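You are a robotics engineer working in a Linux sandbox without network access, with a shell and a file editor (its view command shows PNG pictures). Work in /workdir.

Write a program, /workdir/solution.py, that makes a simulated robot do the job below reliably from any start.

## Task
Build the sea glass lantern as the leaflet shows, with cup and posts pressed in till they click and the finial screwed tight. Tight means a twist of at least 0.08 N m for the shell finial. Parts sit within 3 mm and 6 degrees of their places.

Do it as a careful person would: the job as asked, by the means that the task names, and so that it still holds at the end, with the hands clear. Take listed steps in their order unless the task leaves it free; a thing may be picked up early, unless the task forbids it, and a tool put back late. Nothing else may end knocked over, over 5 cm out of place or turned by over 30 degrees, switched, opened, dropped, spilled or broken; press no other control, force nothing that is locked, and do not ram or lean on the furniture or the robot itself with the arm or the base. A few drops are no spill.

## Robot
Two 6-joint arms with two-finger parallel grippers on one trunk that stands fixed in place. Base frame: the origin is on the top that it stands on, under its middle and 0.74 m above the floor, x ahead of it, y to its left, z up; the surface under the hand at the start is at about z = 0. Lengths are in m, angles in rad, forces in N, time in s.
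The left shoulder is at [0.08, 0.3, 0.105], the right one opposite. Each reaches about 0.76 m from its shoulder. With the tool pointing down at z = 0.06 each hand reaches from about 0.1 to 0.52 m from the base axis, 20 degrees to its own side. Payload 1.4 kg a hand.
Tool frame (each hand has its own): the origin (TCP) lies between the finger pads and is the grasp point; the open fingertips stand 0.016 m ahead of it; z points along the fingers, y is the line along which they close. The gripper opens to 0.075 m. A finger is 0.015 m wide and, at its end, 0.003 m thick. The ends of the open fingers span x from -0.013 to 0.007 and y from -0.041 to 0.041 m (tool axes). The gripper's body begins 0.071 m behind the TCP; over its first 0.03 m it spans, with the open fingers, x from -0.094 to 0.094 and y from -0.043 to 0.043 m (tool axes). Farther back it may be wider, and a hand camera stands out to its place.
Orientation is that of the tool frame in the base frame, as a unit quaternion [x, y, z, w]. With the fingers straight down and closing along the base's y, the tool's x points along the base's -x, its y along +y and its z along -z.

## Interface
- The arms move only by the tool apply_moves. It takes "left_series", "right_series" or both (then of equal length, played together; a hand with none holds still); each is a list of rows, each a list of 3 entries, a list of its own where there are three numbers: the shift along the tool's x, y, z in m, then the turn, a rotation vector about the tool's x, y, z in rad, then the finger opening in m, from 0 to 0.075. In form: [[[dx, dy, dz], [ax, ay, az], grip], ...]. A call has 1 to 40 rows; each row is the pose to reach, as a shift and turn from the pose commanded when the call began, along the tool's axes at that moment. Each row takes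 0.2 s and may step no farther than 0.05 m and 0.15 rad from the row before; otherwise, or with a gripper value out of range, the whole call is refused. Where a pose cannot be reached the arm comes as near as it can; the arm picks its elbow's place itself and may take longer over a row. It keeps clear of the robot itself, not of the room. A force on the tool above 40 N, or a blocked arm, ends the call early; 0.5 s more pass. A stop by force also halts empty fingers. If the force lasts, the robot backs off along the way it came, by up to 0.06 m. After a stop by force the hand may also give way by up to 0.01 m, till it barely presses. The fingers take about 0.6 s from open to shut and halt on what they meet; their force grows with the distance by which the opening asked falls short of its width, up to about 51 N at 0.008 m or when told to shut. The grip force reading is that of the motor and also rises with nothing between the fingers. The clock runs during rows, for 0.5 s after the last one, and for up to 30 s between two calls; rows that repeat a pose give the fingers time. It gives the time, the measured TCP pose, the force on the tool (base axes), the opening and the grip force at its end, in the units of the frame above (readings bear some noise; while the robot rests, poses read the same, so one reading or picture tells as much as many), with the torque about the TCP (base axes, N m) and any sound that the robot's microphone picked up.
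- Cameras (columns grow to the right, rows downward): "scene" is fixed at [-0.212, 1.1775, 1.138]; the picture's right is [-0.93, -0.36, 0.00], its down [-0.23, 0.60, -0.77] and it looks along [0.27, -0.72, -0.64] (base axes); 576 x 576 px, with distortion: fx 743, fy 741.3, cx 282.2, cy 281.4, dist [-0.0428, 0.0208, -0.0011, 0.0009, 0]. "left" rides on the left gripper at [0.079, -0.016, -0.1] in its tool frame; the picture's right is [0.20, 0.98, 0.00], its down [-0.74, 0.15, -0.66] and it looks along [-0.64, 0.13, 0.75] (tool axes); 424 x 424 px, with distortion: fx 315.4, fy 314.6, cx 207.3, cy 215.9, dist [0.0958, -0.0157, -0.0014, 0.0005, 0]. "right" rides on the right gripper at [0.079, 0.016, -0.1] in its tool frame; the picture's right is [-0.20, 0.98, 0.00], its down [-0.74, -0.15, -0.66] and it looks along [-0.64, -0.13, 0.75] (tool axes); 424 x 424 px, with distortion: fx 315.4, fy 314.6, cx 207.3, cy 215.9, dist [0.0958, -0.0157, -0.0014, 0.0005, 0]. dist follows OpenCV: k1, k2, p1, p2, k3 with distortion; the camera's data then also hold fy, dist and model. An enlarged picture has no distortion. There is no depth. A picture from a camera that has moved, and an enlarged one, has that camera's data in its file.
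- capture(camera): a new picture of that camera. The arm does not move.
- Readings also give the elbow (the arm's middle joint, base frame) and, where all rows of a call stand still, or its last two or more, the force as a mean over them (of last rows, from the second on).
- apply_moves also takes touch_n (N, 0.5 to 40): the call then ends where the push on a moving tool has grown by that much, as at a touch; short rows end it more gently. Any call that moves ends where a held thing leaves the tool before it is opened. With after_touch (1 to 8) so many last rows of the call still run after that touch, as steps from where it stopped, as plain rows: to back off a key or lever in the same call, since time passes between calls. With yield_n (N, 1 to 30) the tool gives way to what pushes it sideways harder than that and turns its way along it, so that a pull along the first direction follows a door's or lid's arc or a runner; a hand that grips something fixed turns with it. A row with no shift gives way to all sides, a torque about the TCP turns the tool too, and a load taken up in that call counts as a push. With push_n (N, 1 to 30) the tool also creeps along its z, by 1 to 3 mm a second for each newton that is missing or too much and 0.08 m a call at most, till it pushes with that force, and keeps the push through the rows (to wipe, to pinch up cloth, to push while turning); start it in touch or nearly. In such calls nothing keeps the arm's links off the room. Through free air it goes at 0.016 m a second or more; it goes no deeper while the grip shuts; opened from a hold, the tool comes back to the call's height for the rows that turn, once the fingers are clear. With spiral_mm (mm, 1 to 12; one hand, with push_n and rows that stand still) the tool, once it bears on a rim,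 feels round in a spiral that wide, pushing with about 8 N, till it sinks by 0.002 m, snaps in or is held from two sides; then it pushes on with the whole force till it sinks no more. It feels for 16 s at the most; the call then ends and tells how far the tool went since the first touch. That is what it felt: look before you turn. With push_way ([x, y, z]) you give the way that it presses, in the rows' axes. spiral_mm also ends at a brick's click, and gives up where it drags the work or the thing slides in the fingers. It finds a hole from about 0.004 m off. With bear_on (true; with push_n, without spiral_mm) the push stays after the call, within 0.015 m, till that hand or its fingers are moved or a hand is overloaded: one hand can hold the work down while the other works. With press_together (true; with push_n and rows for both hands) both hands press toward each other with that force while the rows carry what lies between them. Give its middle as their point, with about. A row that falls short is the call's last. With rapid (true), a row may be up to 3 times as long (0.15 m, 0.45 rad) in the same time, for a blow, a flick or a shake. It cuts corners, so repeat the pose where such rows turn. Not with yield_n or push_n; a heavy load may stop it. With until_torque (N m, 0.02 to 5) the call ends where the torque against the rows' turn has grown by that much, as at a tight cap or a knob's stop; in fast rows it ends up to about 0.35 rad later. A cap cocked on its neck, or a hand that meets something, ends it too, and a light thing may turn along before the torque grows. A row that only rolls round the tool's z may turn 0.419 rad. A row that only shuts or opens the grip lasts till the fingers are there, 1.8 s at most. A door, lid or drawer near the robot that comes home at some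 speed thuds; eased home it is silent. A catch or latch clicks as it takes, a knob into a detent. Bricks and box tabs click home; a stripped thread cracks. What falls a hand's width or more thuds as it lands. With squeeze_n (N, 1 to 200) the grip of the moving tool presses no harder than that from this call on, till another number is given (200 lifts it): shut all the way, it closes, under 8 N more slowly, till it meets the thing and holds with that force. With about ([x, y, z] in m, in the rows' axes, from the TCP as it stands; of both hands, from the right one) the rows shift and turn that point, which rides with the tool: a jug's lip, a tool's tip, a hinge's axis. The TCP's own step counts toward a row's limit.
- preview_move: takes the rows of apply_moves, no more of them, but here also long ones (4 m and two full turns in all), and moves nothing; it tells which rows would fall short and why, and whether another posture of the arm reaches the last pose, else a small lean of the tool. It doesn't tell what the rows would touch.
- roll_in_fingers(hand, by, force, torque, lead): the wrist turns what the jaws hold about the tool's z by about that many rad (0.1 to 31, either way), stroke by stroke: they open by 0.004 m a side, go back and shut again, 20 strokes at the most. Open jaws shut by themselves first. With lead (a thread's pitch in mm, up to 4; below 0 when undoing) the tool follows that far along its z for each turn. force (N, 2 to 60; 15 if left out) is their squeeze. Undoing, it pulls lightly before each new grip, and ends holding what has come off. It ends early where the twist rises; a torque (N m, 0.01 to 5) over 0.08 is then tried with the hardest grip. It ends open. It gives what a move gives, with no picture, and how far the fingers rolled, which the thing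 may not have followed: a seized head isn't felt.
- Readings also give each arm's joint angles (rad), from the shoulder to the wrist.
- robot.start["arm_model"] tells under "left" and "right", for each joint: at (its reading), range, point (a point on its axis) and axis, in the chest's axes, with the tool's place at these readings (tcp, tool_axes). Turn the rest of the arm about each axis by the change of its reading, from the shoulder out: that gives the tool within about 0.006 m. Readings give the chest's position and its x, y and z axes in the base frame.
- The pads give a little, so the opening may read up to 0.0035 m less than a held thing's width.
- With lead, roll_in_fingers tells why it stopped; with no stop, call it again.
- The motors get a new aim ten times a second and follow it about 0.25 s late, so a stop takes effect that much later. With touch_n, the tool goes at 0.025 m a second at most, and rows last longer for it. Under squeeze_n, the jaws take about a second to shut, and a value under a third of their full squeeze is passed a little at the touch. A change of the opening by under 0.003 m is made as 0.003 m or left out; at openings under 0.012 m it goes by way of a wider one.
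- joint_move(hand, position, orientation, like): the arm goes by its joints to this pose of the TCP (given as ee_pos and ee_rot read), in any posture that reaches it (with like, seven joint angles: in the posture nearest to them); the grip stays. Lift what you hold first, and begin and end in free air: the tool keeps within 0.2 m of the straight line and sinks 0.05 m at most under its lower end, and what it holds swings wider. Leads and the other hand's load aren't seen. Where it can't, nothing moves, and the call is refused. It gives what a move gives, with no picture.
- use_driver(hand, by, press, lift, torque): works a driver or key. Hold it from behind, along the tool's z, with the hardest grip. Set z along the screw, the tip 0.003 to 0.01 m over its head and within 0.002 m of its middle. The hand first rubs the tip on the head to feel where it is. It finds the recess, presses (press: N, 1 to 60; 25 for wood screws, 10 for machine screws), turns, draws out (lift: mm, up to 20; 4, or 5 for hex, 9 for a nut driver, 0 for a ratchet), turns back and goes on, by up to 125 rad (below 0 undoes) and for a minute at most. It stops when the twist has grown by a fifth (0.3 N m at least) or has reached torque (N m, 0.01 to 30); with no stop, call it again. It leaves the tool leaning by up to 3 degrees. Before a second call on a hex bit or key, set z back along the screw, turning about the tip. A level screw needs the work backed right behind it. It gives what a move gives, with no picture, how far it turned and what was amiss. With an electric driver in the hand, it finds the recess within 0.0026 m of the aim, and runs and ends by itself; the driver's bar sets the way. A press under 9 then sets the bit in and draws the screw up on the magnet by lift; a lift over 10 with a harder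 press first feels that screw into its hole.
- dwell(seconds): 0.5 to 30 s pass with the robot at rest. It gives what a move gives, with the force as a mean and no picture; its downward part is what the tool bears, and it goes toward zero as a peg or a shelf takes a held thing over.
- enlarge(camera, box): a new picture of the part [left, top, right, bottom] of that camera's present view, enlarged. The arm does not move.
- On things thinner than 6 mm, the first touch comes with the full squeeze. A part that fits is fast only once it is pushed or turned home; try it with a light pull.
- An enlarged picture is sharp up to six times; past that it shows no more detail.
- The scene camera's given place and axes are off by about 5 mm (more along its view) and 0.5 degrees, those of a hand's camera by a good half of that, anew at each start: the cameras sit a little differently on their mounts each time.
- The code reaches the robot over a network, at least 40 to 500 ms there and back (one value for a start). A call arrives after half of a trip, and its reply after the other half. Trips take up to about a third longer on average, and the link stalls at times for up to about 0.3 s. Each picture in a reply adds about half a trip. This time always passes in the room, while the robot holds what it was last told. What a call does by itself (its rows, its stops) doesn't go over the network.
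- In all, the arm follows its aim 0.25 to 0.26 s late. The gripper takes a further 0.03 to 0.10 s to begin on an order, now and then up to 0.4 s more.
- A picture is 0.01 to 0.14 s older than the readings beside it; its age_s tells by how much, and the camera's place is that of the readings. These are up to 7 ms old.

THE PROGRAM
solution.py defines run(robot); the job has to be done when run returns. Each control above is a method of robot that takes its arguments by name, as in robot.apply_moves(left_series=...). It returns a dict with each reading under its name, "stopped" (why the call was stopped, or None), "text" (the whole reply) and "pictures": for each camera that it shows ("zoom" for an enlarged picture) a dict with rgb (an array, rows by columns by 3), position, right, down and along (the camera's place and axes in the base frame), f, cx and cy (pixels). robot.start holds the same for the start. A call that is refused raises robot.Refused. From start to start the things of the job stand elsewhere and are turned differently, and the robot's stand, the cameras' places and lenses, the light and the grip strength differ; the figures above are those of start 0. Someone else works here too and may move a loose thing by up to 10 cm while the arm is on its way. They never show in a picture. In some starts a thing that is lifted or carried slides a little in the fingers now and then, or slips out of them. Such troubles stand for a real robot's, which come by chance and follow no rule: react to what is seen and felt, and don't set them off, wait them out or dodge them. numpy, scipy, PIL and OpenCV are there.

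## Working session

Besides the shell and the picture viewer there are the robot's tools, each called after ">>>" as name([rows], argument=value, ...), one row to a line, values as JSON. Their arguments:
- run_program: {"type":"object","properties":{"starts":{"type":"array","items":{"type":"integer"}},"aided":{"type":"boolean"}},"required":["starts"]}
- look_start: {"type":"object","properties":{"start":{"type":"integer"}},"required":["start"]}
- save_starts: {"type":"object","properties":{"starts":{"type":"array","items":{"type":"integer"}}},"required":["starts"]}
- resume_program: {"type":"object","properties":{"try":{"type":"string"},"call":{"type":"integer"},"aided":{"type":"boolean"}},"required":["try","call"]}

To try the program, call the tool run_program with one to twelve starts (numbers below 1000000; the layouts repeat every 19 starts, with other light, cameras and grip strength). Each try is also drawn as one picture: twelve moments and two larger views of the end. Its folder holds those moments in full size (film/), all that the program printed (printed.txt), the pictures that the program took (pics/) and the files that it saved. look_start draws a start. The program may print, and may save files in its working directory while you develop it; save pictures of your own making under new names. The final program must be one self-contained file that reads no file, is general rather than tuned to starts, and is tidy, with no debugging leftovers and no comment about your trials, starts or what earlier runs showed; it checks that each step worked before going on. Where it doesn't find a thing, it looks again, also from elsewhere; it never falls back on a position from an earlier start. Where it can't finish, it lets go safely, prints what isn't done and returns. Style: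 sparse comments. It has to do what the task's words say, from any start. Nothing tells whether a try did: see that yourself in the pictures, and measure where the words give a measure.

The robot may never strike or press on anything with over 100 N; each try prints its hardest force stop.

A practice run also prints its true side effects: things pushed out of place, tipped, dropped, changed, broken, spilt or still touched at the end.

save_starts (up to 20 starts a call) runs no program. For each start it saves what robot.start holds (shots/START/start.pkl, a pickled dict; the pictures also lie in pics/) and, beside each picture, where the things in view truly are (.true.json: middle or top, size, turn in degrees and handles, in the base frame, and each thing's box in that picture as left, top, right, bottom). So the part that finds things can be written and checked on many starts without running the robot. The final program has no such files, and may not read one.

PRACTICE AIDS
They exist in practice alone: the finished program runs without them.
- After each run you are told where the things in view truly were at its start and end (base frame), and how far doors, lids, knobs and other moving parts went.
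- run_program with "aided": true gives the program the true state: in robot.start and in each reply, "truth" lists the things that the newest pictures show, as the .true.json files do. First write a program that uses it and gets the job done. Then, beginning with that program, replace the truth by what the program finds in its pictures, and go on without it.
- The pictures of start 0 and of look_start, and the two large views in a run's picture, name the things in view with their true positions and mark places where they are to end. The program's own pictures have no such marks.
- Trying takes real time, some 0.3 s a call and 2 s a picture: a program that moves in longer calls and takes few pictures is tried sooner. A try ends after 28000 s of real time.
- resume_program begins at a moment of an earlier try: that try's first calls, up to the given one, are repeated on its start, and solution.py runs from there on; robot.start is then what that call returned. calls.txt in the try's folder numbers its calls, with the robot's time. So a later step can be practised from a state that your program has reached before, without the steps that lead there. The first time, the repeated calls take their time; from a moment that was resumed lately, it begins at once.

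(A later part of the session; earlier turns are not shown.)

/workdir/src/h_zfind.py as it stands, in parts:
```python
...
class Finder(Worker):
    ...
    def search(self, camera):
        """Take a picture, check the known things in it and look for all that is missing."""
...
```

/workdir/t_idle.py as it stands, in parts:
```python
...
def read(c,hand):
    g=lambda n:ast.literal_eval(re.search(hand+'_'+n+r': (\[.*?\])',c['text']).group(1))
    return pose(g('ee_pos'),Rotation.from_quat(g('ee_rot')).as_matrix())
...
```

View /workdir/pics/v.png

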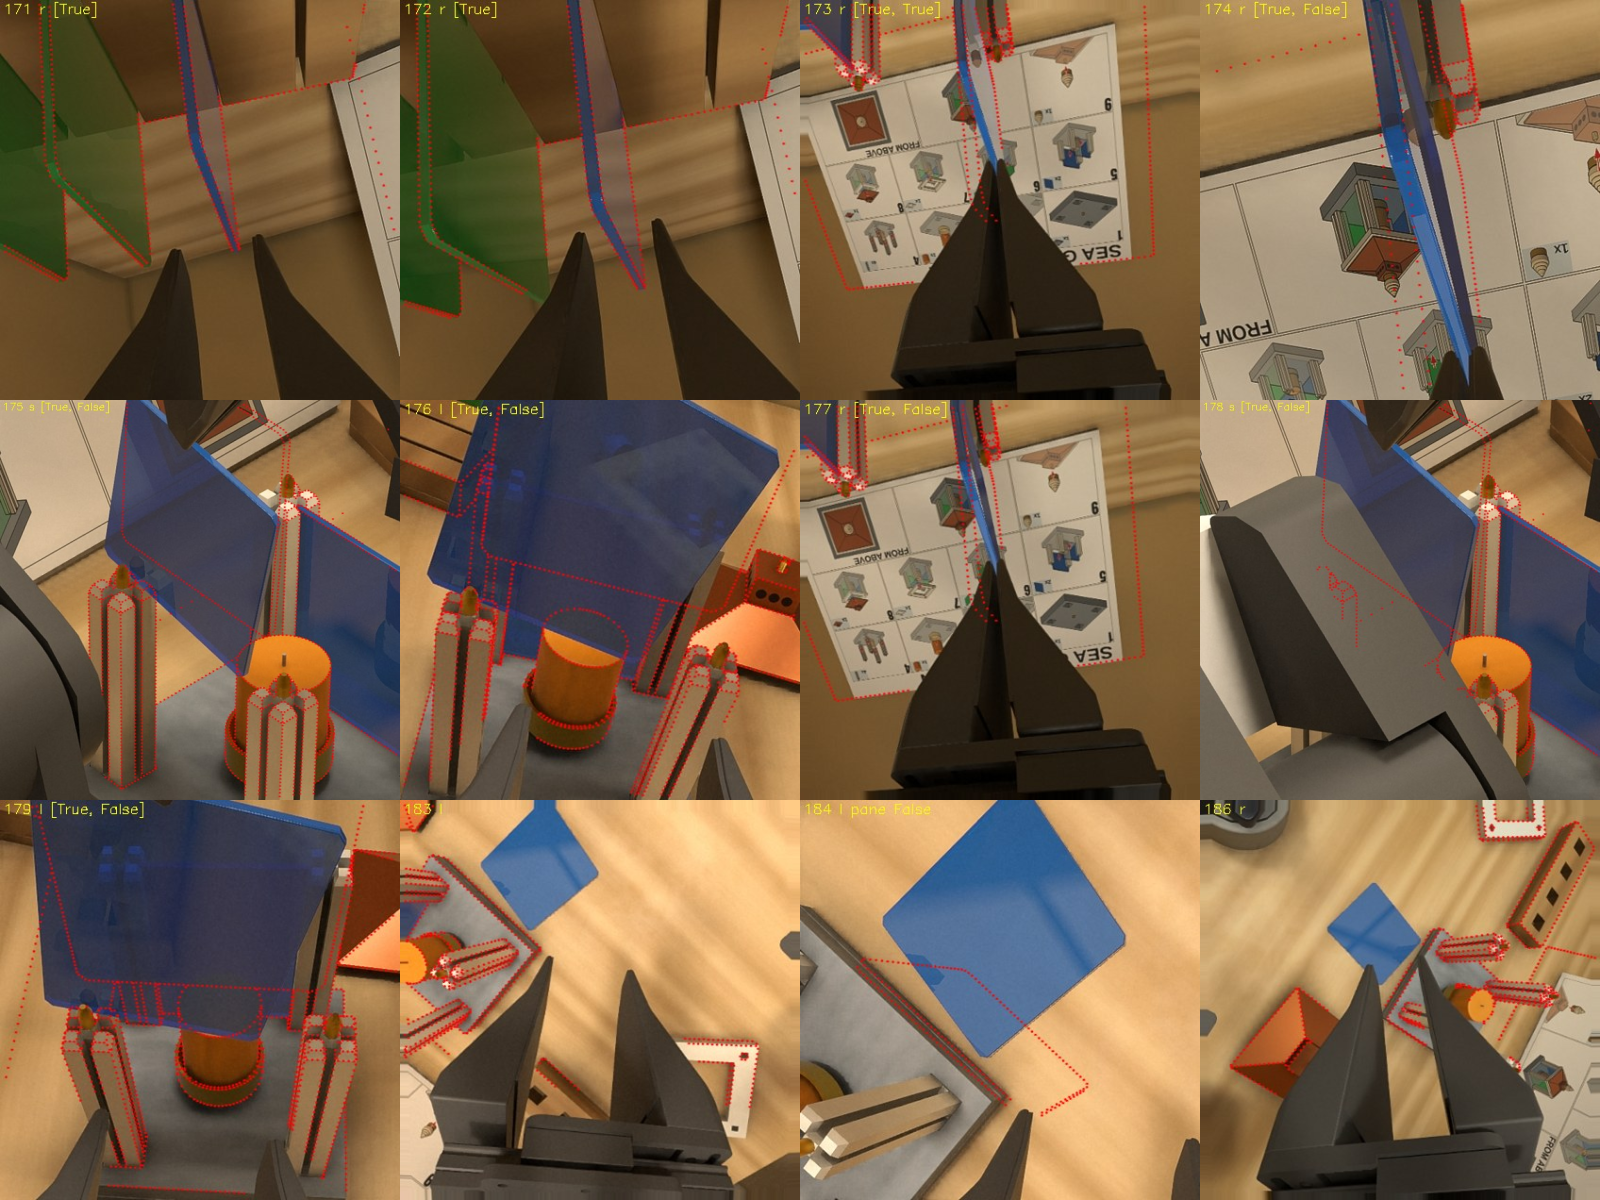

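```bash
cd /workdir; cat lib.py t_ck.py t_pane.py; ls runs/035_start88/pics | sed -n '340,365p'; cat src/d_spot.py; sed -n 150,220p src/b_shape.py
```

```text
import pickle,sys,time,glob,os,re
def load(*names):
    for f in names: exec(compile(open(f'/workdir/src/{f}.py').read(),f,'exec'),globals())
load(*[os.path.basename(f)[:-3] for f in sorted(glob.glob('/workdir/src/[a-m]_*.py'))])
np.set_printoptions(precision=4,suppress=True,linewidth=170)
from mont import mont
KIND={'lantern base':'base','corner post':'post','sea glass pane':'pane','top frame':'frame','lantern roof':'roof','candle cup':'cup','votive candle':'candle','shell finial':'finial','post block':'post block','pane block':'pane block'}
def true_pose(t):
    if t['name']=='shell finial' and t['tilt']>45: return pose(t['centre'],axis_turn(2,np.radians(t['yaw']+270))@axis_turn(0,np.pi/2))@pose((0,0,-.022))
    return flat_pose(*t['centre'][:2],t['foot_top_z'][0],np.radians(t['yaw']))
def draw(world,pic,bodies=None,color=(0,0,255),text=''):
    im=pic.rgb[...,::-1].copy()
    for x in Sight(world,pic,bodies or world.things(),4).pixels: cv2.circle(im,(int(round(x[0]*16)),int(round(x[1]*16))),10,color,-1,cv2.LINE_AA,4)
    cv2.putText(im,text,(3,14),0,0.5,(0,255,255),1)
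    return im
def truth_world(s):
    import json
    st=pickle.load(open(f'/workdir/shots/{s}/start.pkl','rb')); w=World(st); seen=set()
    for c in ('scene','left','right'):
        for t in json.load(open(f'/workdir/shots/{s}/pics/000_{c}.true.json'))['things']:
            kind=KIND.get(t['name'])
            if kind in(None,'post','pane') or kind in seen: continue
            seen.add(kind); b=w.add(kind); w.put(b,true_pose(t),spread(.001,.0002,.1,1))
            if kind in RACKS:
                for L in RACKS[kind][1]: w.put(w.add(RACKS[kind][0]),L,spread(.0003,.0002,.2,.3),b)
    w.put(w.add('leaflet'),flat_pose(0.61,-0.045),spread(.05,0,0,10))
    for h in HANDS: w.q[h]=home(h)
    w.wall=-0.55
    return w
def of(w,kind): return [b for b in w.things() if b.kind==kind]
def run_pictures(run):
    """Yields (number, camera, data, readings {hand:(q,gap)}) for the pictures of a run."""
    import json
    run=glob.glob('/workdir/runs/'+run)[0]
    C=pickle.load(open(run+'/calls.pkl','rb')); fs=sorted(glob.glob(run+'/pics/*.json'))
    fs=[f for f in fs if not os.path.basename(f).startswith('000') and 'true' not in f]
    k=-1; n=0; state={}
    for l in open(run+'/calls.txt'):
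        l=l.split()
        if l[3]=='apply_moves': k+=1; state[C[k]['hand']]=(C[k]['q'],C[k]['gap'])
        elif l[3] in('capture','enlarge'):
            d=json.load(open(fs[n])); d['rgb']=cv2.imread(fs[n][:-4]+'png')[...,::-1].copy(); n+=1
            cam='scene' if d['position'][2]>0.7 else min(state,key=lambda h:np.linalg.norm(apply(AS_READ[h].forward(state[h][0]),(0.079,0,-0.1))-d['position']))
            yield n-1,cam,d,dict(state)
def checkpoint_of(run,name):
    g=globals()
    if 'restore' not in g:
        exec(open('/workdir/src/y_trace.py').read().replace("open('log.txt', 'w', buffering=1)","sys.stdout").replace('np.set_printoptions','dict'),g)
    return restore(glob.glob('/workdir/runs/'+run)[0]+f'/ck_{name}.pkl',None)
LAYOUT={}
def layout(s):
    """kind -> true pose at the start of layout s%19, from all truth on file."""
    import json
    s%=19
    if s not in LAYOUT:
        ts=[t for c in ('scene','left','right') for t in json.load(open(f'/workdir/shots/{s}/pics/000_{c}.true.json'))['things']]
        for f in glob.glob(f'/workdir/runs/018_start{s+19}/survey.pkl'): ts+=[t for p in pickle.load(open(f,'rb'))['pics'] for t in p['truth'] or []]
        L={}
        for t in ts:
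            kind=KIND.get(t['name'],'leaflet' if t['name']=='lantern leaflet' else None)
            if kind and kind not in L and kind not in('post','pane'): L[kind]=true_pose(t) if kind!='leaflet' else flat_pose(*t['centre'][:2],0,np.radians(t['yaw']+90))
        LAYOUT[s]=L
    return LAYOUT[s]
def fill(w,s,sig=None):
    for kind,T in layout(s).items():
        w.put(w.all(kind)[0],T,spread(.0007,.0002,.1,.5) if sig is None else sig,about=flat_pose(*T[:3,3]))
def start_of(run):
    import json
    run=glob.glob('/workdir/runs/'+run)[0]; s=int(run.split('start')[-1])
    return pickle.load(open(f'/workdir/shots/{s}/start.pkl','rb')) if s<19 else pickle.load(open(run+'/survey.pkl','rb'))['start']
HAND_BALLS = UPPER_ARM_BALLS + len(LINK_BALLS[2]) + len(LINK_BALLS[3])
exec(open('lib.py').read())
for run in sys.argv[1:]:
    name=sorted(glob.glob(f'runs/{run}/ck_trouble*'),key=lambda f:int(re.findall(r'\d+',f)[-1]))
    for n in name:
        k=checkpoint_of(run,os.path.basename(n)[3:-4]); w=k.world
        if k.unplaced()[0].kind=='finial' and k.known('finial'): break
    f=k.known('finial')[0]; goals=w.pose(k.known('roof')[0])@k.free_seats(f); t=time.time()
    print(run,w.pose(f)[:3,3],w.x[ARM_TERMS['right'][0]],w.x[ARM_TERMS['left'][0]]); f.grasps=[]
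    g=plan_grasp(w,f,goals); print(g and (g.hand,g.postures[1]))
    def take(b,g):
        print('     take',g.hand,g.postures[1].round(2),g.skew,Room(w,g.hand,0.042,[f],()).clearance(g.postures))
        k.rig.travel=lambda h,q:(print('   aside',h,q),w.q.__setitem__(h,q))
        k.make_way(g.hand,g.postures); print(Room(w,g.hand,0.042,[f]).clearance(g.postures))
    k.take=take; k.set_down=lambda b,r:None
    if not g: k.relay(f,goals)
    print('%.1f'%(time.time()-t))
exec(open('lib.py').read())
np.set_printoptions(precision=2,suppress=True,linewidth=170)
for s in (3,7):
    k=checkpoint_of(f'013_start{s}','failed'); w=k.world
    b=[p for p in k.known('pane') if p.parent is not k.base][0]
    print(s,'base',w.pose(k.base)[:3,3],yaw_of(w.pose(k.base))/DEGREE,'pane',w.pose(b)[:3,3])
    handling=HANDLING['pane']; tools,costs=GRASPS['pane']; arm=w.arm('right')
    picks,c1=rated(arm,w.pose(b)@tools,handling,handling.lift)
    room=Room(w,'right',handling.opening,[b],())
    def cl(q): return room.clearance(np.vstack([np.linspace(q[0],q[1],4),q[2]]))*1000
    for n,seat in enumerate(SEATS['pane'][1]):
        goals=variants(b.shape,w.pose(k.base)@seat)
        pl,c2=rated(arm,goals@tools[:,None],handling,handling.entry+HOVER)
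        ok=np.argwhere(np.isfinite(c1[:,None]+c2))
        print(' seat',n,goals[0,:3,3],len(ok),'places alone',np.isfinite(c2).sum(),'picks',np.isfinite(c1).sum())
        for i,j in ok[:5]: print('    ',i,j,'tilt %.0f'%(tilt_of(tools[i]@pose(R=DOWN))/DEGREE),cl(picks[i]),cl(pl[i,j]),pl[i,j,1])
473_zoom.png
476_zoom.json
476_zoom.png
477_zoom.json
477_zoom.png
495_zoom.json
495_zoom.png
496_zoom.json
496_zoom.png
498_zoom.json
498_zoom.png
500_zoom.json
500_zoom.png
506_right.json
506_right.png
510_zoom.json
510_zoom.png
511_zoom.json
511_zoom.png
512_zoom.json
512_zoom.png
515_right.json
515_right.png
516_zoom.json
516_zoom.png
517_zoom.json


# ---------------------------------------------------------------- spotting things that are not yet known

# Colours as log red/green, log blue/green and log green, beside those of the table's wood: middle and spread.
WOOD = np.array([0.23, -0.42, 5.05])
COLOURS = {'wood': ((0, 0, -0.1), (0.035, 0.055, 0.35)), 'slate': ((-0.21, 0.36, 0), (0.04, 0.05, 0.25)),
           'white': ((-0.15, 0.27, 0.25), (0.05, 0.06, 0.2)), 'shell': ((-0.07, 0.15, -0.15), (0.04, 0.05, 0.35)),
           'copper': ((0.45, -0.35, -0.7), (0.1, 0.2, 0.5)), 'wax': ((0.32, -0.85, -0.3), (0.1, 0.35, 0.35)),
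           'brass': ((0.22, -1.05, -0.65), (0.09, 0.35, 0.45)), 'blue': ((-0.35, 0.76, -0.85), (0.12, 0.14, 0.25)),
           'green': ((-0.6, -0.4, -0.55), (0.28, 0.22, 0.25))}
# For each kind its colours, the width and height of the patch that they make, and how far off its middle that may lie.
Patch = collections.namedtuple('Patch', 'colours width height reach')
PATCHES = {'leaflet': Patch(('white', 'shell'), 0.12, 0.13, 0.2), 'base': Patch(('slate',), 0.04, 0.02, 0.05),
           'roof': Patch(('copper',), 0.03, 0.02, 0.04), 'pane block': Patch(('blue', 'green'), 0.05, 0.06, 0.08),
           'post block': Patch(('shell', 'white'), 0.05, 0.07, 0.1), 'frame': Patch(('white',), 0.05, 0.01, 0.07),
           'candle': Patch(('wax',), 0.015, 0.025, 0.025), 'cup': Patch(('brass', 'white'), 0.015, 0.015, 0.025),
           'finial': Patch(('shell', 'white', 'brass'), 0.012, 0.014, 0.025), 'post': Patch(('shell', 'white'), 0.025, 0.01, 0.05),
           'pane': Patch(('blue', 'green'), 0.03, 0.003, 0.05)}
# The tilts in degrees at which things can lie, besides standing.
LYING = {'post': (90,), 'candle': (90,), 'cup': (90, 180), 'finial': (90, 119.6)}
# The leaflet faces the robot, within this range.
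LEAFLET_TURN = 0.7
CELL = 0.005
FLOOR_GRID = np.stack(np.meshgrid(np.arange(-0.1, 1.1, CELL), np.arange(-0.9, 0.6, CELL), [0.0]), -1)[:, :, 0]


def tints(picture, pixels):
    logs = np.log(picture.tone ** 2 + 2)
    red, green, blue = np.moveaxis(cv2.remap(logs, pixels.astype(np.float32), None, cv2.INTER_LINEAR, borderMode=cv2.BORDER_REPLICATE), -1, 0)
    return np.stack([red - green, blue - green, green], -1)


def likeness(tint, colours):
    """How surely the tints are of one of the colours rather than of bare wood or anything else."""
    def odds(colour):
        middle, width = COLOURS[colour]
        return np.exp(-0.5 * (((tint - middle) / width) ** 2).sum(-1))

    best = np.max([odds(colour) for colour in colours], 0)
    return best / (best + odds('wood') + 0.03)


def tints_of(world, picture, bodies):
    """The tints of what shows of some bodies."""
    eye = world.pose(world.cameras[picture.camera])
    points = np.vstack([apply(world.pose(body), 0.9 * body.shape.skin + 0.1 * body.shape.middle) for body in bodies])
    pixels = picture.pixels(eye, points)
    pixels = pixels[picture.shows(pixels) & ~world.hidden(points, picture.camera, eye[:3, 3], bodies)]
    return tints(picture, pixels[None])[0] if len(pixels) else np.zeros((0, 3))


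class Scan:
    """The colours of a picture, laid out on the plane of the table; what is known there is blanked."""

    def __init__(self, world, picture):
        self.world, self.picture = world, picture
        eye = world.pose(world.cameras[picture.camera])
        self.eye, pixels = eye[:3, 3], picture.pixels(eye, FLOOR_GRID)
        self.shown = picture.shows(pixels, 1) & (apply(inverse(eye), FLOOR_GRID)[..., 2] > 0.05)
        self.bare = self.shown.copy()
        self.tint = tints(picture, np.clip(pixels, 0, picture.size))
        self.blank_known()
        wood = self.tint[self.bare & world.on_table(FLOOR_GRID) & (np.abs(self.tint - WOOD) < (0.13, 0.15, 0.7)).all(-1)]
        self.wood = np.median(wood, 0) if len(wood) > 200 else WOOD

    def blank_known(self):
        coarse = self.bare[::2, ::2].copy()
        coarse[coarse] = ~self.world.hidden(FLOOR_GRID[::2, ::2][coarse] + 0.001 * UP, self.picture.camera, self.eye)
        self.bare &= cv2.resize(coarse.astype(np.uint8), self.bare.shape[::-1], interpolation=cv2.INTER_NEAREST) > 0

    def patches(self, kind, count, ledge=None):
        """The middles of the patches on the table, or on a ledge, that have the colours and the size of a kind of thing, the best first."""
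        colours, width, height, _ = PATCHES[kind]
        height += 0 if ledge is None else ledge[2]
        middles = self.eye + (FLOOR_GRID - self.eye) * (1 - height / self.eye[2])
        if ledge is None:
            bare = (cv2.erode(self.bare.astype(np.uint8), np.ones((3, 3))) > 0) & self.world.on_table(middles)
        else:
            bare = self.shown & (np.linalg.norm(middles - ledge, axis=-1) < 0.1)
        like = np.zeros(bare.shape, np.float32)
        like[bare] = likeness(self.tint[bare] - self.wood, colours)
        score = cv2.GaussianBlur(like, (0, 0), width / CELL) - 0.8 * cv2.GaussianBlur(like, (0, 0), 2 * width / CELL)
        peaks = (score >= cv2.dilate(score, np.ones((int(width / CELL) * 2 + 1,) * 2))) & (score > 0.05)
        order = np.argsort(-score[peaks])[:count]
        self.scores = score[peaks][order]  # DEBUG
        return middles[peaks][order]


def rests_of(kind):
    """The poses in which a thing can rest on the table, with its middle over the origin."""
    shape, rests = SHAPES[kind], [np.eye(4)]
    for tilt in LYING.get(kind, ()):
        R = axis_turn(1, tilt * DEGREE)
        rests.append(pose((*-(R @ shape.middle)[:2], -(shape.corners @ R[2]).min()), R))
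    return rests


def match(world, picture, body, spot):
    """Put a body in the resting pose near a spot in which its edges meet the picture's best."""
    eye = world.pose(world.cameras[picture.camera])
    scale = picture.f / np.linalg.norm(spot - eye[:3, 3])
    cell = min((1, 1.5, 2, 3, 4), key=lambda cell: abs(cell - body.shape.radius * scale / 35))
    step = 2.5 * cell / (body.shape.radius * scale)
    poses, outlines, level = [], [], spot[2] - PATCHES[body.kind].height
    for rest in rests_of(body.kind)[:None if body.lost_at is not None or body.kind == 'finial' else 1]:
        period = max(body.shape.period, step) if abs(rest[2, 2]) > 0.99 else 2 * math.pi
        period = LEAFLET_TURN if body.kind == 'leaflet' else period
        for yaw in np.linspace(-period / 2, period / 2, int(period / step + 0.999), endpoint=False):
            poses.append(flat_pose(*spot[:2], level, body.lost_yaw + yaw) @ rest)
            world.put(body, poses[-1], np.zeros(6))
            sight = Sight(world, picture, world.family(body), 3 * cell, -500, covers=False)
            outlines.append((sight.pixels, sight.normals))
    scores, shifts = picture.shift_scores(outlines, cell, PATCHES[body.kind].reach * scale)
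    counts = np.array([len(pixels) for pixels, _ in outlines])
    scores *= (counts / max(counts.max(), 1))[:, None, None] ** 0.2
    k, row, column = np.unravel_index(scores.argmax(), scores.shape)
    ray = picture.rays(eye, picture.pixels(eye, spot) + shifts[row, column])[0]
    moved = eye[:3, 3] + ray * (spot[2] - eye[2, 3]) / min(ray[2], -1e-3)
    world.put(body, shifted(poses[k], moved - spot), spread(0.04, 0.0002, 0.1, 8), about=flat_pose(*moved[:2], level))


def right_way_round(world, picture, candle):
    """Tell the ends of a lying candle apart by the wick. False if the end that faces the camera is hidden."""
    eye, T = world.pose(world.cameras[picture.camera]), world.pose(candle)
    ways = [T, T @ pose(2 * candle.shape.middle, axis_turn(0, math.pi))]
    near, far = sorted(ways, key=lambda way: np.linalg.norm(apply(way, WICK[0]) - eye[:3, 3]))
    wick = apply(near, WICK)
    if world.hidden(wick, picture.camera, eye[:3, 3], [candle]).any():
        return False
    pixels = picture.pixels(eye, wick)
    across = np.tile(unit(pixels[-1] - pixels[0])[::-1] * (-1, 1), (len(pixels), 1))
    half = WICK_RADIUS * picture.f / np.linalg.norm(wick[0] - eye[:3, 3])
    offsets, worth = picture.edges_across(pixels, across, int(2 * half) + 4)
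    sides = [(worth * (np.abs(offsets - side * (half + 0.5)) < half + 1)).max(1) for side in (-1, 1)]
    note('   wick', np.median(np.minimum(*sides)))  # DEBUG
    world.put(candle, near if np.median(np.minimum(*sides)) > 0.55 else far, spread(0.002, 0.0002, 0.1, 3), about=flat_pose(*T[:3, 3]))
    return True


def table_edge(world, picture):
    """Where the table ends on the right, if the picture shows it."""
    eye = world.pose(world.cameras[picture.camera])
    for y in np.arange(-0.44, -0.68, -0.003):
        points = np.linspace((0, y, 0), (0.7, y, 0), 70)
        pixels = picture.pixels(eye, points)
        seen = picture.shows(pixels) & (apply(inverse(eye), points)[:, 2] > 0.05)
        pixels = pixels[seen & ~world.hidden(points, picture.camera, eye[:3, 3])] if seen.sum() > 20 else ()
        if len(pixels) > 20:
            offsets, worth = picture.edges_across(pixels, np.tile(unit(pixels[-1] - pixels[0])[::-1] * (-1, 1), (len(pixels), 1)), 4)
            if ((worth > 0.5) & (np.abs(offsets) < 2)).any(1).mean() > 0.75:
                return y
    return None


def post_shape():
    pin = [(0.0029, 0.112), (0.0029, 0.121), (0.0012, POST_LENGTH)]
    middle = (0.00597, 0.00597)
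    bars = quarters(square(0.00403, BASE_TOP - SOCKET_FLOOR, *middle), square(0.00403, 0.11, *middle), square(0.00262, POST_SHOULDER, *middle))
    foot = [square(0.01, 0), square(0.01, BASE_TOP - SOCKET_FLOOR)]
    edges = loop(foot[0]) + list(zip(*foot))
    for bar in bars:
        edges += list(zip(bar[[0, 1, 3]], bar[[4, 5, 7]])) + cage(bar[4:8], bar[8:])
    solids = [box((-0.004, 0.004), (-0.004, 0.004), (0, 0.112)), turned(pin, 12), Solid(*foot)] + [Solid(bar) for bar in bars]
    return Shape(solids, edges, cones=walls(pin), hull=[Solid(square(0.01, 0), square(0.01, POST_SHOULDER)), solids[1]])


def pane_shape():
    half = [(PANE_HALF - 0.003, 0), (PANE_HALF, 0.003), (PANE_HALF, PANE_HEIGHT - 0.003), (PANE_HALF - 0.003, PANE_HEIGHT)]
    faces = [np.array([(x, y, z) for x, z in half + [(-x, z) for x, z in half[::-1]]]) for y in (-0.0015, 0.0015)]
    return Shape([Solid(*faces)], loop(faces[0]) + loop(faces[1]), period=math.pi)


def frame_shape():
    bars = quarters(list(itertools.product((0.0392, 0.061), (-0.061, 0.061), (0, FRAME_HEIGHT))))
    edges = [e for half in (0.0392, 0.061) for e in cage(square(half, 0), square(half, FRAME_HEIGHT))]
    for x, y, _ in square(PITCH, 0):
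        edges += loop(square(0.00365, FRAME_HEIGHT, x, y))
    return Shape([Solid(bar) for bar in bars], edges)


def roof_shape():
    levels = [square(0.055, ROOF_EAVE), square(0.017, 0.0307), square(0.017, ROOF_TOP)]
    stud = [(0.0029, ROOF_TOP), (0.0029, STUD_TIP)]
    solids = [Solid(*levels[:2]), Solid(*levels[1:]), turned(stud, 12), Solid(square(0.037, 0), square(0.038, ROOF_EAVE))]
    return Shape(solids, cage(*levels), rings=stud, cones=walls(stud))


def cup_shape():
    outer, inner = circle(0.0235, 0, 18), circle(0.0223, 0, 18)
    wall = [(0.0235, 0.009), (0.0235, CUP_HEIGHT)]
    foot = turned([(0.0115, 0), (0.0115, 0.009)])
    solids = [foot, turned([wall[0], (0.0235, CUP_FLOOR)])]
    solids += [Solid([p + z * UP for p in (outer[k], outer[k - 1], inner[k], inner[k - 1]) for _, z in wall]) for k in range(18)]
    return Shape(solids, rings=wall + [(0.022, CUP_HEIGHT), (0.0115, 0), (0.004, 0)], cones=walls(wall), hull=[foot, turned(wall)], period=0)


def candle_shape():
    wall = [(0.02, 0.0008), (0.02, 0.0492)]
    return Shape([turned(wall, 36)], rings=wall, cones=walls(wall), period=0)


def finial_shape():
    collar = [(0.0125, 0), (0.0125, 0.011)]
    shell = [(0.0124, 0.011), (0.0138, 0.0145), (0.0138, 0.0222), (0.0014, 0.044)]
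    return Shape([turned(collar), turned(shell)], rings=collar + [(0.0041, 0), shell[2]], cones=walls(collar) + walls(shell), period=0)


def block_shape(half_x, half_y, height):
    levels = [rectangle(half_x, half_y, z) for z in (0, height)]
    return Shape([Solid(*levels)], cage(*levels), period=math.pi)


def leaflet_shape():
    sheet = np.array([(-0.0965, 0.209, 0.004), (-0.0965, -0.209, 0.004), (0.056, -0.209, 0.265), (0.056, 0.209, 0.265)])
    return Shape([Solid(sheet, rectangle(0.0965, 0.209, 0))], loop(sheet), period=2 * math.pi)


SHAPES = {'base': base_shape(), 'post': post_shape(), 'pane': pane_shape(), 'frame': frame_shape(), 'roof': roof_shape(),
          'cup': cup_shape(), 'candle': candle_shape(), 'finial': finial_shape(), 'leaflet': leaflet_shape(),
          'post block': block_shape(0.1, 0.03, 0.028), 'pane block': block_shape(0.085, 0.052, 0.026)}
KIT = ('leaflet', 'base', 'roof', 'pane block', 'post block', 'frame', 'candle', 'cup', 'finial')
RACKS = {'post block': ('post', [flat_pose(x, 0, 0.008) for x in (-0.075, -0.025, 0.025, 0.075)]),
         'pane block': ('pane', [flat_pose(x, 0, 0.008, math.pi / 2) for x in (-0.06, -0.02, 0.02, 0.06)])}
```

```bash
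cd /workdir && cat > t_share.py <<'E'
import glob,re,sys,numpy as np,collections
D=collections.defaultdict(list)
for f in sorted(glob.glob('runs/0*/log.txt')):
    if int(f[5:8]) not in (29,32,34,35): continue
    L=open(f).read().split('\n')
    for i,l in enumerate(L):
        if ' sight ' in l:
            again='again' in L[i-1]
            m=re.search(r'see (\d+) (\w+) (\w+) ([\d.]+) n(\d+) s(\d+) (\w+)',L[i-1-again])
            if m and m.group(3)!='base':
                D[m.group(3),'scene' if m.group(2)=='scene' else 'hand'].append(float(m.group(4)))
                if again or (m.group(3)=='pane' and float(m.group(4))<0.86): print(f[5:-8],L[i-1-again].strip(),'|',L[i-1].strip() if again else '')
for k,v in sorted(D.items()): print(k,len(v),np.percentile(v,[1,5,10,25,50]).round(2))
E
python3 t_share.py; sed -n 95,193p src/a_kin.py
```

```text
029_start62 780    see 176 scene pane 0.68 n244 s2 NO | 780    again pane 0.69 n245 s1 False
029_start62 908    see 193 scene pane 0.72 n221 s1 OK | 
029_start62 916    see 196 scene pane 0.59 n215 s0 NO | 916    again pane 0.57 n215 s1 False
029_start63 663    see 135 scene pane 0.84 n198 s3 OK | 
029_start66 853    see 150 scene roof 0.83 n287 s69 NO | 853    again roof 0.98 n282 s4 True
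029_start66 886    see 152 scene roof 0.80 n287 s72 NO | 886    again roof 0.98 n284 s5 True
029_start69 580    see 83 scene pane 0.64 n241 s3 NO | 580    again pane 0.69 n243 s2 False
029_start69 820    see 104 right pane 0.85 n130 s6 OK | 
029_start69 836    see 106 left pane 0.32 n172 s14 NO | 836    again pane 1.00 n181 s6 True
029_start71 946    see 234 scene pane 0.81 n133 s1 OK | 
029_start71 954    see 237 scene pane 0.81 n130 s1 OK | 
032_start81 561    see 144 scene pane 0.67 n227 s62 NO | 561    again pane 1.00 n237 s8 True
032_start82 355    see 81 left pane 0.72 n166 s11 OK | 
034_start81 744    see 159 scene pane 0.83 n268 s91 NO | 744    again pane 1.00 n279 s2 True
035_start87 606    see 98 right pane 0.72 n128 s2 OK | 
035_start87 608    see 99 scene pane 0.53 n190 s12 NO | 608    again pane 0.90 n202 s20 True
035_start87 610    see 100 left pane 0.80 n178 s50 OK | 
035_start87 686    see 108 right pane 0.79 n127 s11 OK | 
035_start87 687    see 109 scene pane 0.55 n193 s21 NO | 687    again pane 0.99 n194 s14 True
035_start87 860    see 131 right roof 0.91 n250 s62 NO | 861    again roof 0.97 n252 s2 True
035_start88 864    see 173 right pane 0.77 n123 s3 OK | 
035_start88 876    see 174 right pane 0.44 n143 s6 NO | 876    again pane 0.68 n202 s19 False
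035_start88 878    see 175 scene pane 0.40 n236 s12 NO | 878    again pane 0.79 n254 s14 False
035_start88 880    see 176 left pane 0.31 n123 s8 NO | 880    again pane 0.76 n189 s20 False
035_start88 885    see 177 right pane 0.47 n123 s3 NO | 885    again pane 0.70 n105 s15 False
035_start88 887    see 178 scene pane 0.39 n236 s14 NO | 887    again pane 0.51 n234 s4 False
035_start88 889    see 179 left pane 0.32 n133 s10 NO | 889    again pane 0.71 n151 s19 False
035_start89 231    see 69 scene candle 0.59 n44 s4 NO | 231    again candle 0.59 n44 s4 False
035_start92 490    see 97 scene pane 0.85 n134 s5 OK | 
035_start92 499    see 99 scene pane 0.85 n131 s2 OK | 
('candle', 'hand') 82 [0.91 0.94 0.94 0.97 0.99]
('candle', 'scene') 34 [0.63 0.86 0.95 0.96 0.98]
('cup', 'hand') 82 [0.81 0.84 0.87 0.9  0.94]
('cup', 'scene') 10 [0.9  0.9  0.9  0.93 0.96]
('finial', 'hand') 154 [0.76 0.85 0.88 0.92 0.96]
('finial', 'scene') 73 [0.79 0.85 0.86 0.89 0.94]
('frame', 'hand') 78 [0.92 0.94 0.94 0.95 0.96]
('frame', 'scene') 23 [0.94 0.94 0.95 0.98 0.99]
('pane', 'hand') 469 [0.64 0.93 0.96 0.97 0.99]
('pane', 'scene') 206 [0.53 0.82 0.92 0.98 0.99]
('post', 'hand') 386 [0.87 0.91 0.92 0.95 0.97]
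('post', 'scene') 135 [0.85 0.9  0.92 0.96 0.98]
('roof', 'hand') 94 [0.83 0.86 0.87 0.89 0.93]
('roof', 'scene') 35 [0.75 0.82 0.84 0.9  0.94]


# ---------------------------------------------------------------- arms

DOWN = np.diag([-1.0, 1.0, -1.0])
FOOT = {'left': np.array([0.06, 0.3, 0.0]), 'right': np.array([0.06, -0.3, 0.0])}
SHOULDER = np.array([0.02, 0.0, 0.105])
UPPER_ARM = np.array([0.0, 0.0, 0.264])
FOREARM = np.array([0.245, 0.0, 0.06])
WRIST = np.array([0.0, 0.0, -0.074])
WRIST_TO_TCP = np.array([0.044, 0.0, 0.1663])
JOINT_LOW = np.array([-2.58, -1.535, 0.035, -1.535, -1.535, -2.059])
JOINT_HIGH = np.array([2.58, 2.059, 3.054, 1.535, 1.535, 2.059])
LIMIT_ROOM = 0.03
LINK_MASSES = ((1, 1, 1.2, (0, 0, 0.158)), (2, 2, 0.9, (0.122, 0, 0.03)), (3, 3, 0.45, (0.05, 0, -0.05)),
               (5, 5, 0.9, (-0.044, 0, -0.1)))


def links(q):
    """Frames of the turret, upper arm, forearm, wrist, hand and tool, from the arm's foot."""
    q = np.asarray(q, float)
    R0 = axis_turn(2, q[..., 0])
    R1 = R0 @ axis_turn(1, q[..., 1])
    R2 = R1 @ axis_turn(1, q[..., 2] - math.pi / 2)
    R3 = R2 @ axis_turn(1, q[..., 3] - math.pi / 2)
    R4 = R3 @ axis_turn(0, q[..., 4])
    R5 = R4 @ axis_turn(2, q[..., 5]) @ DOWN
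    shoulder = R0 @ SHOULDER
    elbow = shoulder + R1 @ UPPER_ARM
    wrist = elbow + R2 @ FOREARM
    centre = wrist + R3 @ WRIST
    return [pose(R=R0), pose(shoulder, R1), pose(elbow, R2), pose(wrist, R3), pose(centre, R4), pose(centre + R5 @ WRIST_TO_TCP, R5)]


def joint_lines(frames):
    """A point on each joint's axis, and the axis."""
    which = ((0, 2), (1, 1), (2, 1), (3, 1), (4, 0), (4, 2))
    return (np.stack([frames[k][..., :3, 3] for k, _ in which], -2),
            np.stack([frames[k][..., :3, axis] for k, axis in which], -2))


def gravity_load(q):
    """The torque that the arm's weight puts on each joint."""
    frames = links(q)
    points, axes = joint_lines(frames)
    load = np.zeros(np.shape(q))
    for link, last_joint, mass, middle in LINK_MASSES:
        lever = apply(frames[link], [middle]) - points
        load[..., :last_joint + 1] += (np.cross(lever, -9.81 * mass * UP) * axes).sum(-1)[..., :last_joint + 1]
    return load


class Arm:
    """An arm whose foot and joint angles differ from its readings by the given errors."""

    def __init__(self, hand, foot_error=(0,) * 6, offsets=0.0):
        self.hand, self.foot = hand, nudged(pose(FOOT[hand]), np.asarray(foot_error, float))
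        self.offsets, self.low, self.high = offsets, JOINT_LOW + offsets, JOINT_HIGH + offsets

    def links(self, q):
        return [self.foot @ frame for frame in links(q)]

    def forward(self, q):
        return self.foot @ links(q)[-1]

    def reach(self, T):
        """Joint angles for tool poses, and the room that is left to the nearest limit (below 0: out of reach)."""
        T = inverse(self.foot) @ T
        R = T[..., :3, :3]
        centre = T[..., :3, 3] - R @ WRIST_TO_TCP
        q0 = np.arctan2(centre[..., 1], centre[..., 0])
        M = axis_turn(2, -q0) @ R @ DOWN
        pitch = np.arctan2(M[..., 0, 2], M[..., 2, 2])
        q4 = np.arcsin(np.clip(-M[..., 1, 2], -1, 1))
        q5 = np.arctan2(M[..., 1, 0], M[..., 1, 1])
        radius = np.hypot(centre[..., 0], centre[..., 1])
        x = radius - SHOULDER[0] - WRIST[2] * np.sin(pitch)
        z = centre[..., 2] - SHOULDER[2] - WRIST[2] * np.cos(pitch)
        a, b = UPPER_ARM[2], np.linalg.norm(FOREARM)
        bend = np.arccos(np.clip((x * x + z * z - a * a - b * b) / (2 * a * b), -1, 1))
        q1 = np.arctan2(x, z) - np.arctan2(b * np.sin(bend), a + b * np.cos(bend))
        q2 = bend + math.atan2(FOREARM[2], FOREARM[0])
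        q = np.stack([q0, q1, q2, wrap(pitch + math.pi - q1 - q2), q4, q5], -1)
        room = np.minimum(q - self.low, self.high - q).min(-1)
        return q, np.minimum(room, np.minimum(bend - 0.3, (radius - 0.07) * 10)) - LIMIT_ROOM

    def solve(self, T):
        return self.reach(T)[0]

    def jacobian(self, q, point):
        points, axes = joint_lines(self.links(q))
        return np.c_[np.cross(axes, point - points), axes].T


AS_READ = {hand: Arm(hand) for hand in HANDS}


def joint_reading(reply, hand):
    return AS_READ[hand].solve(pose(reply[hand + '_ee_pos'], Rotation.from_quat(reply[hand + '_ee_rot']).as_matrix()))
```

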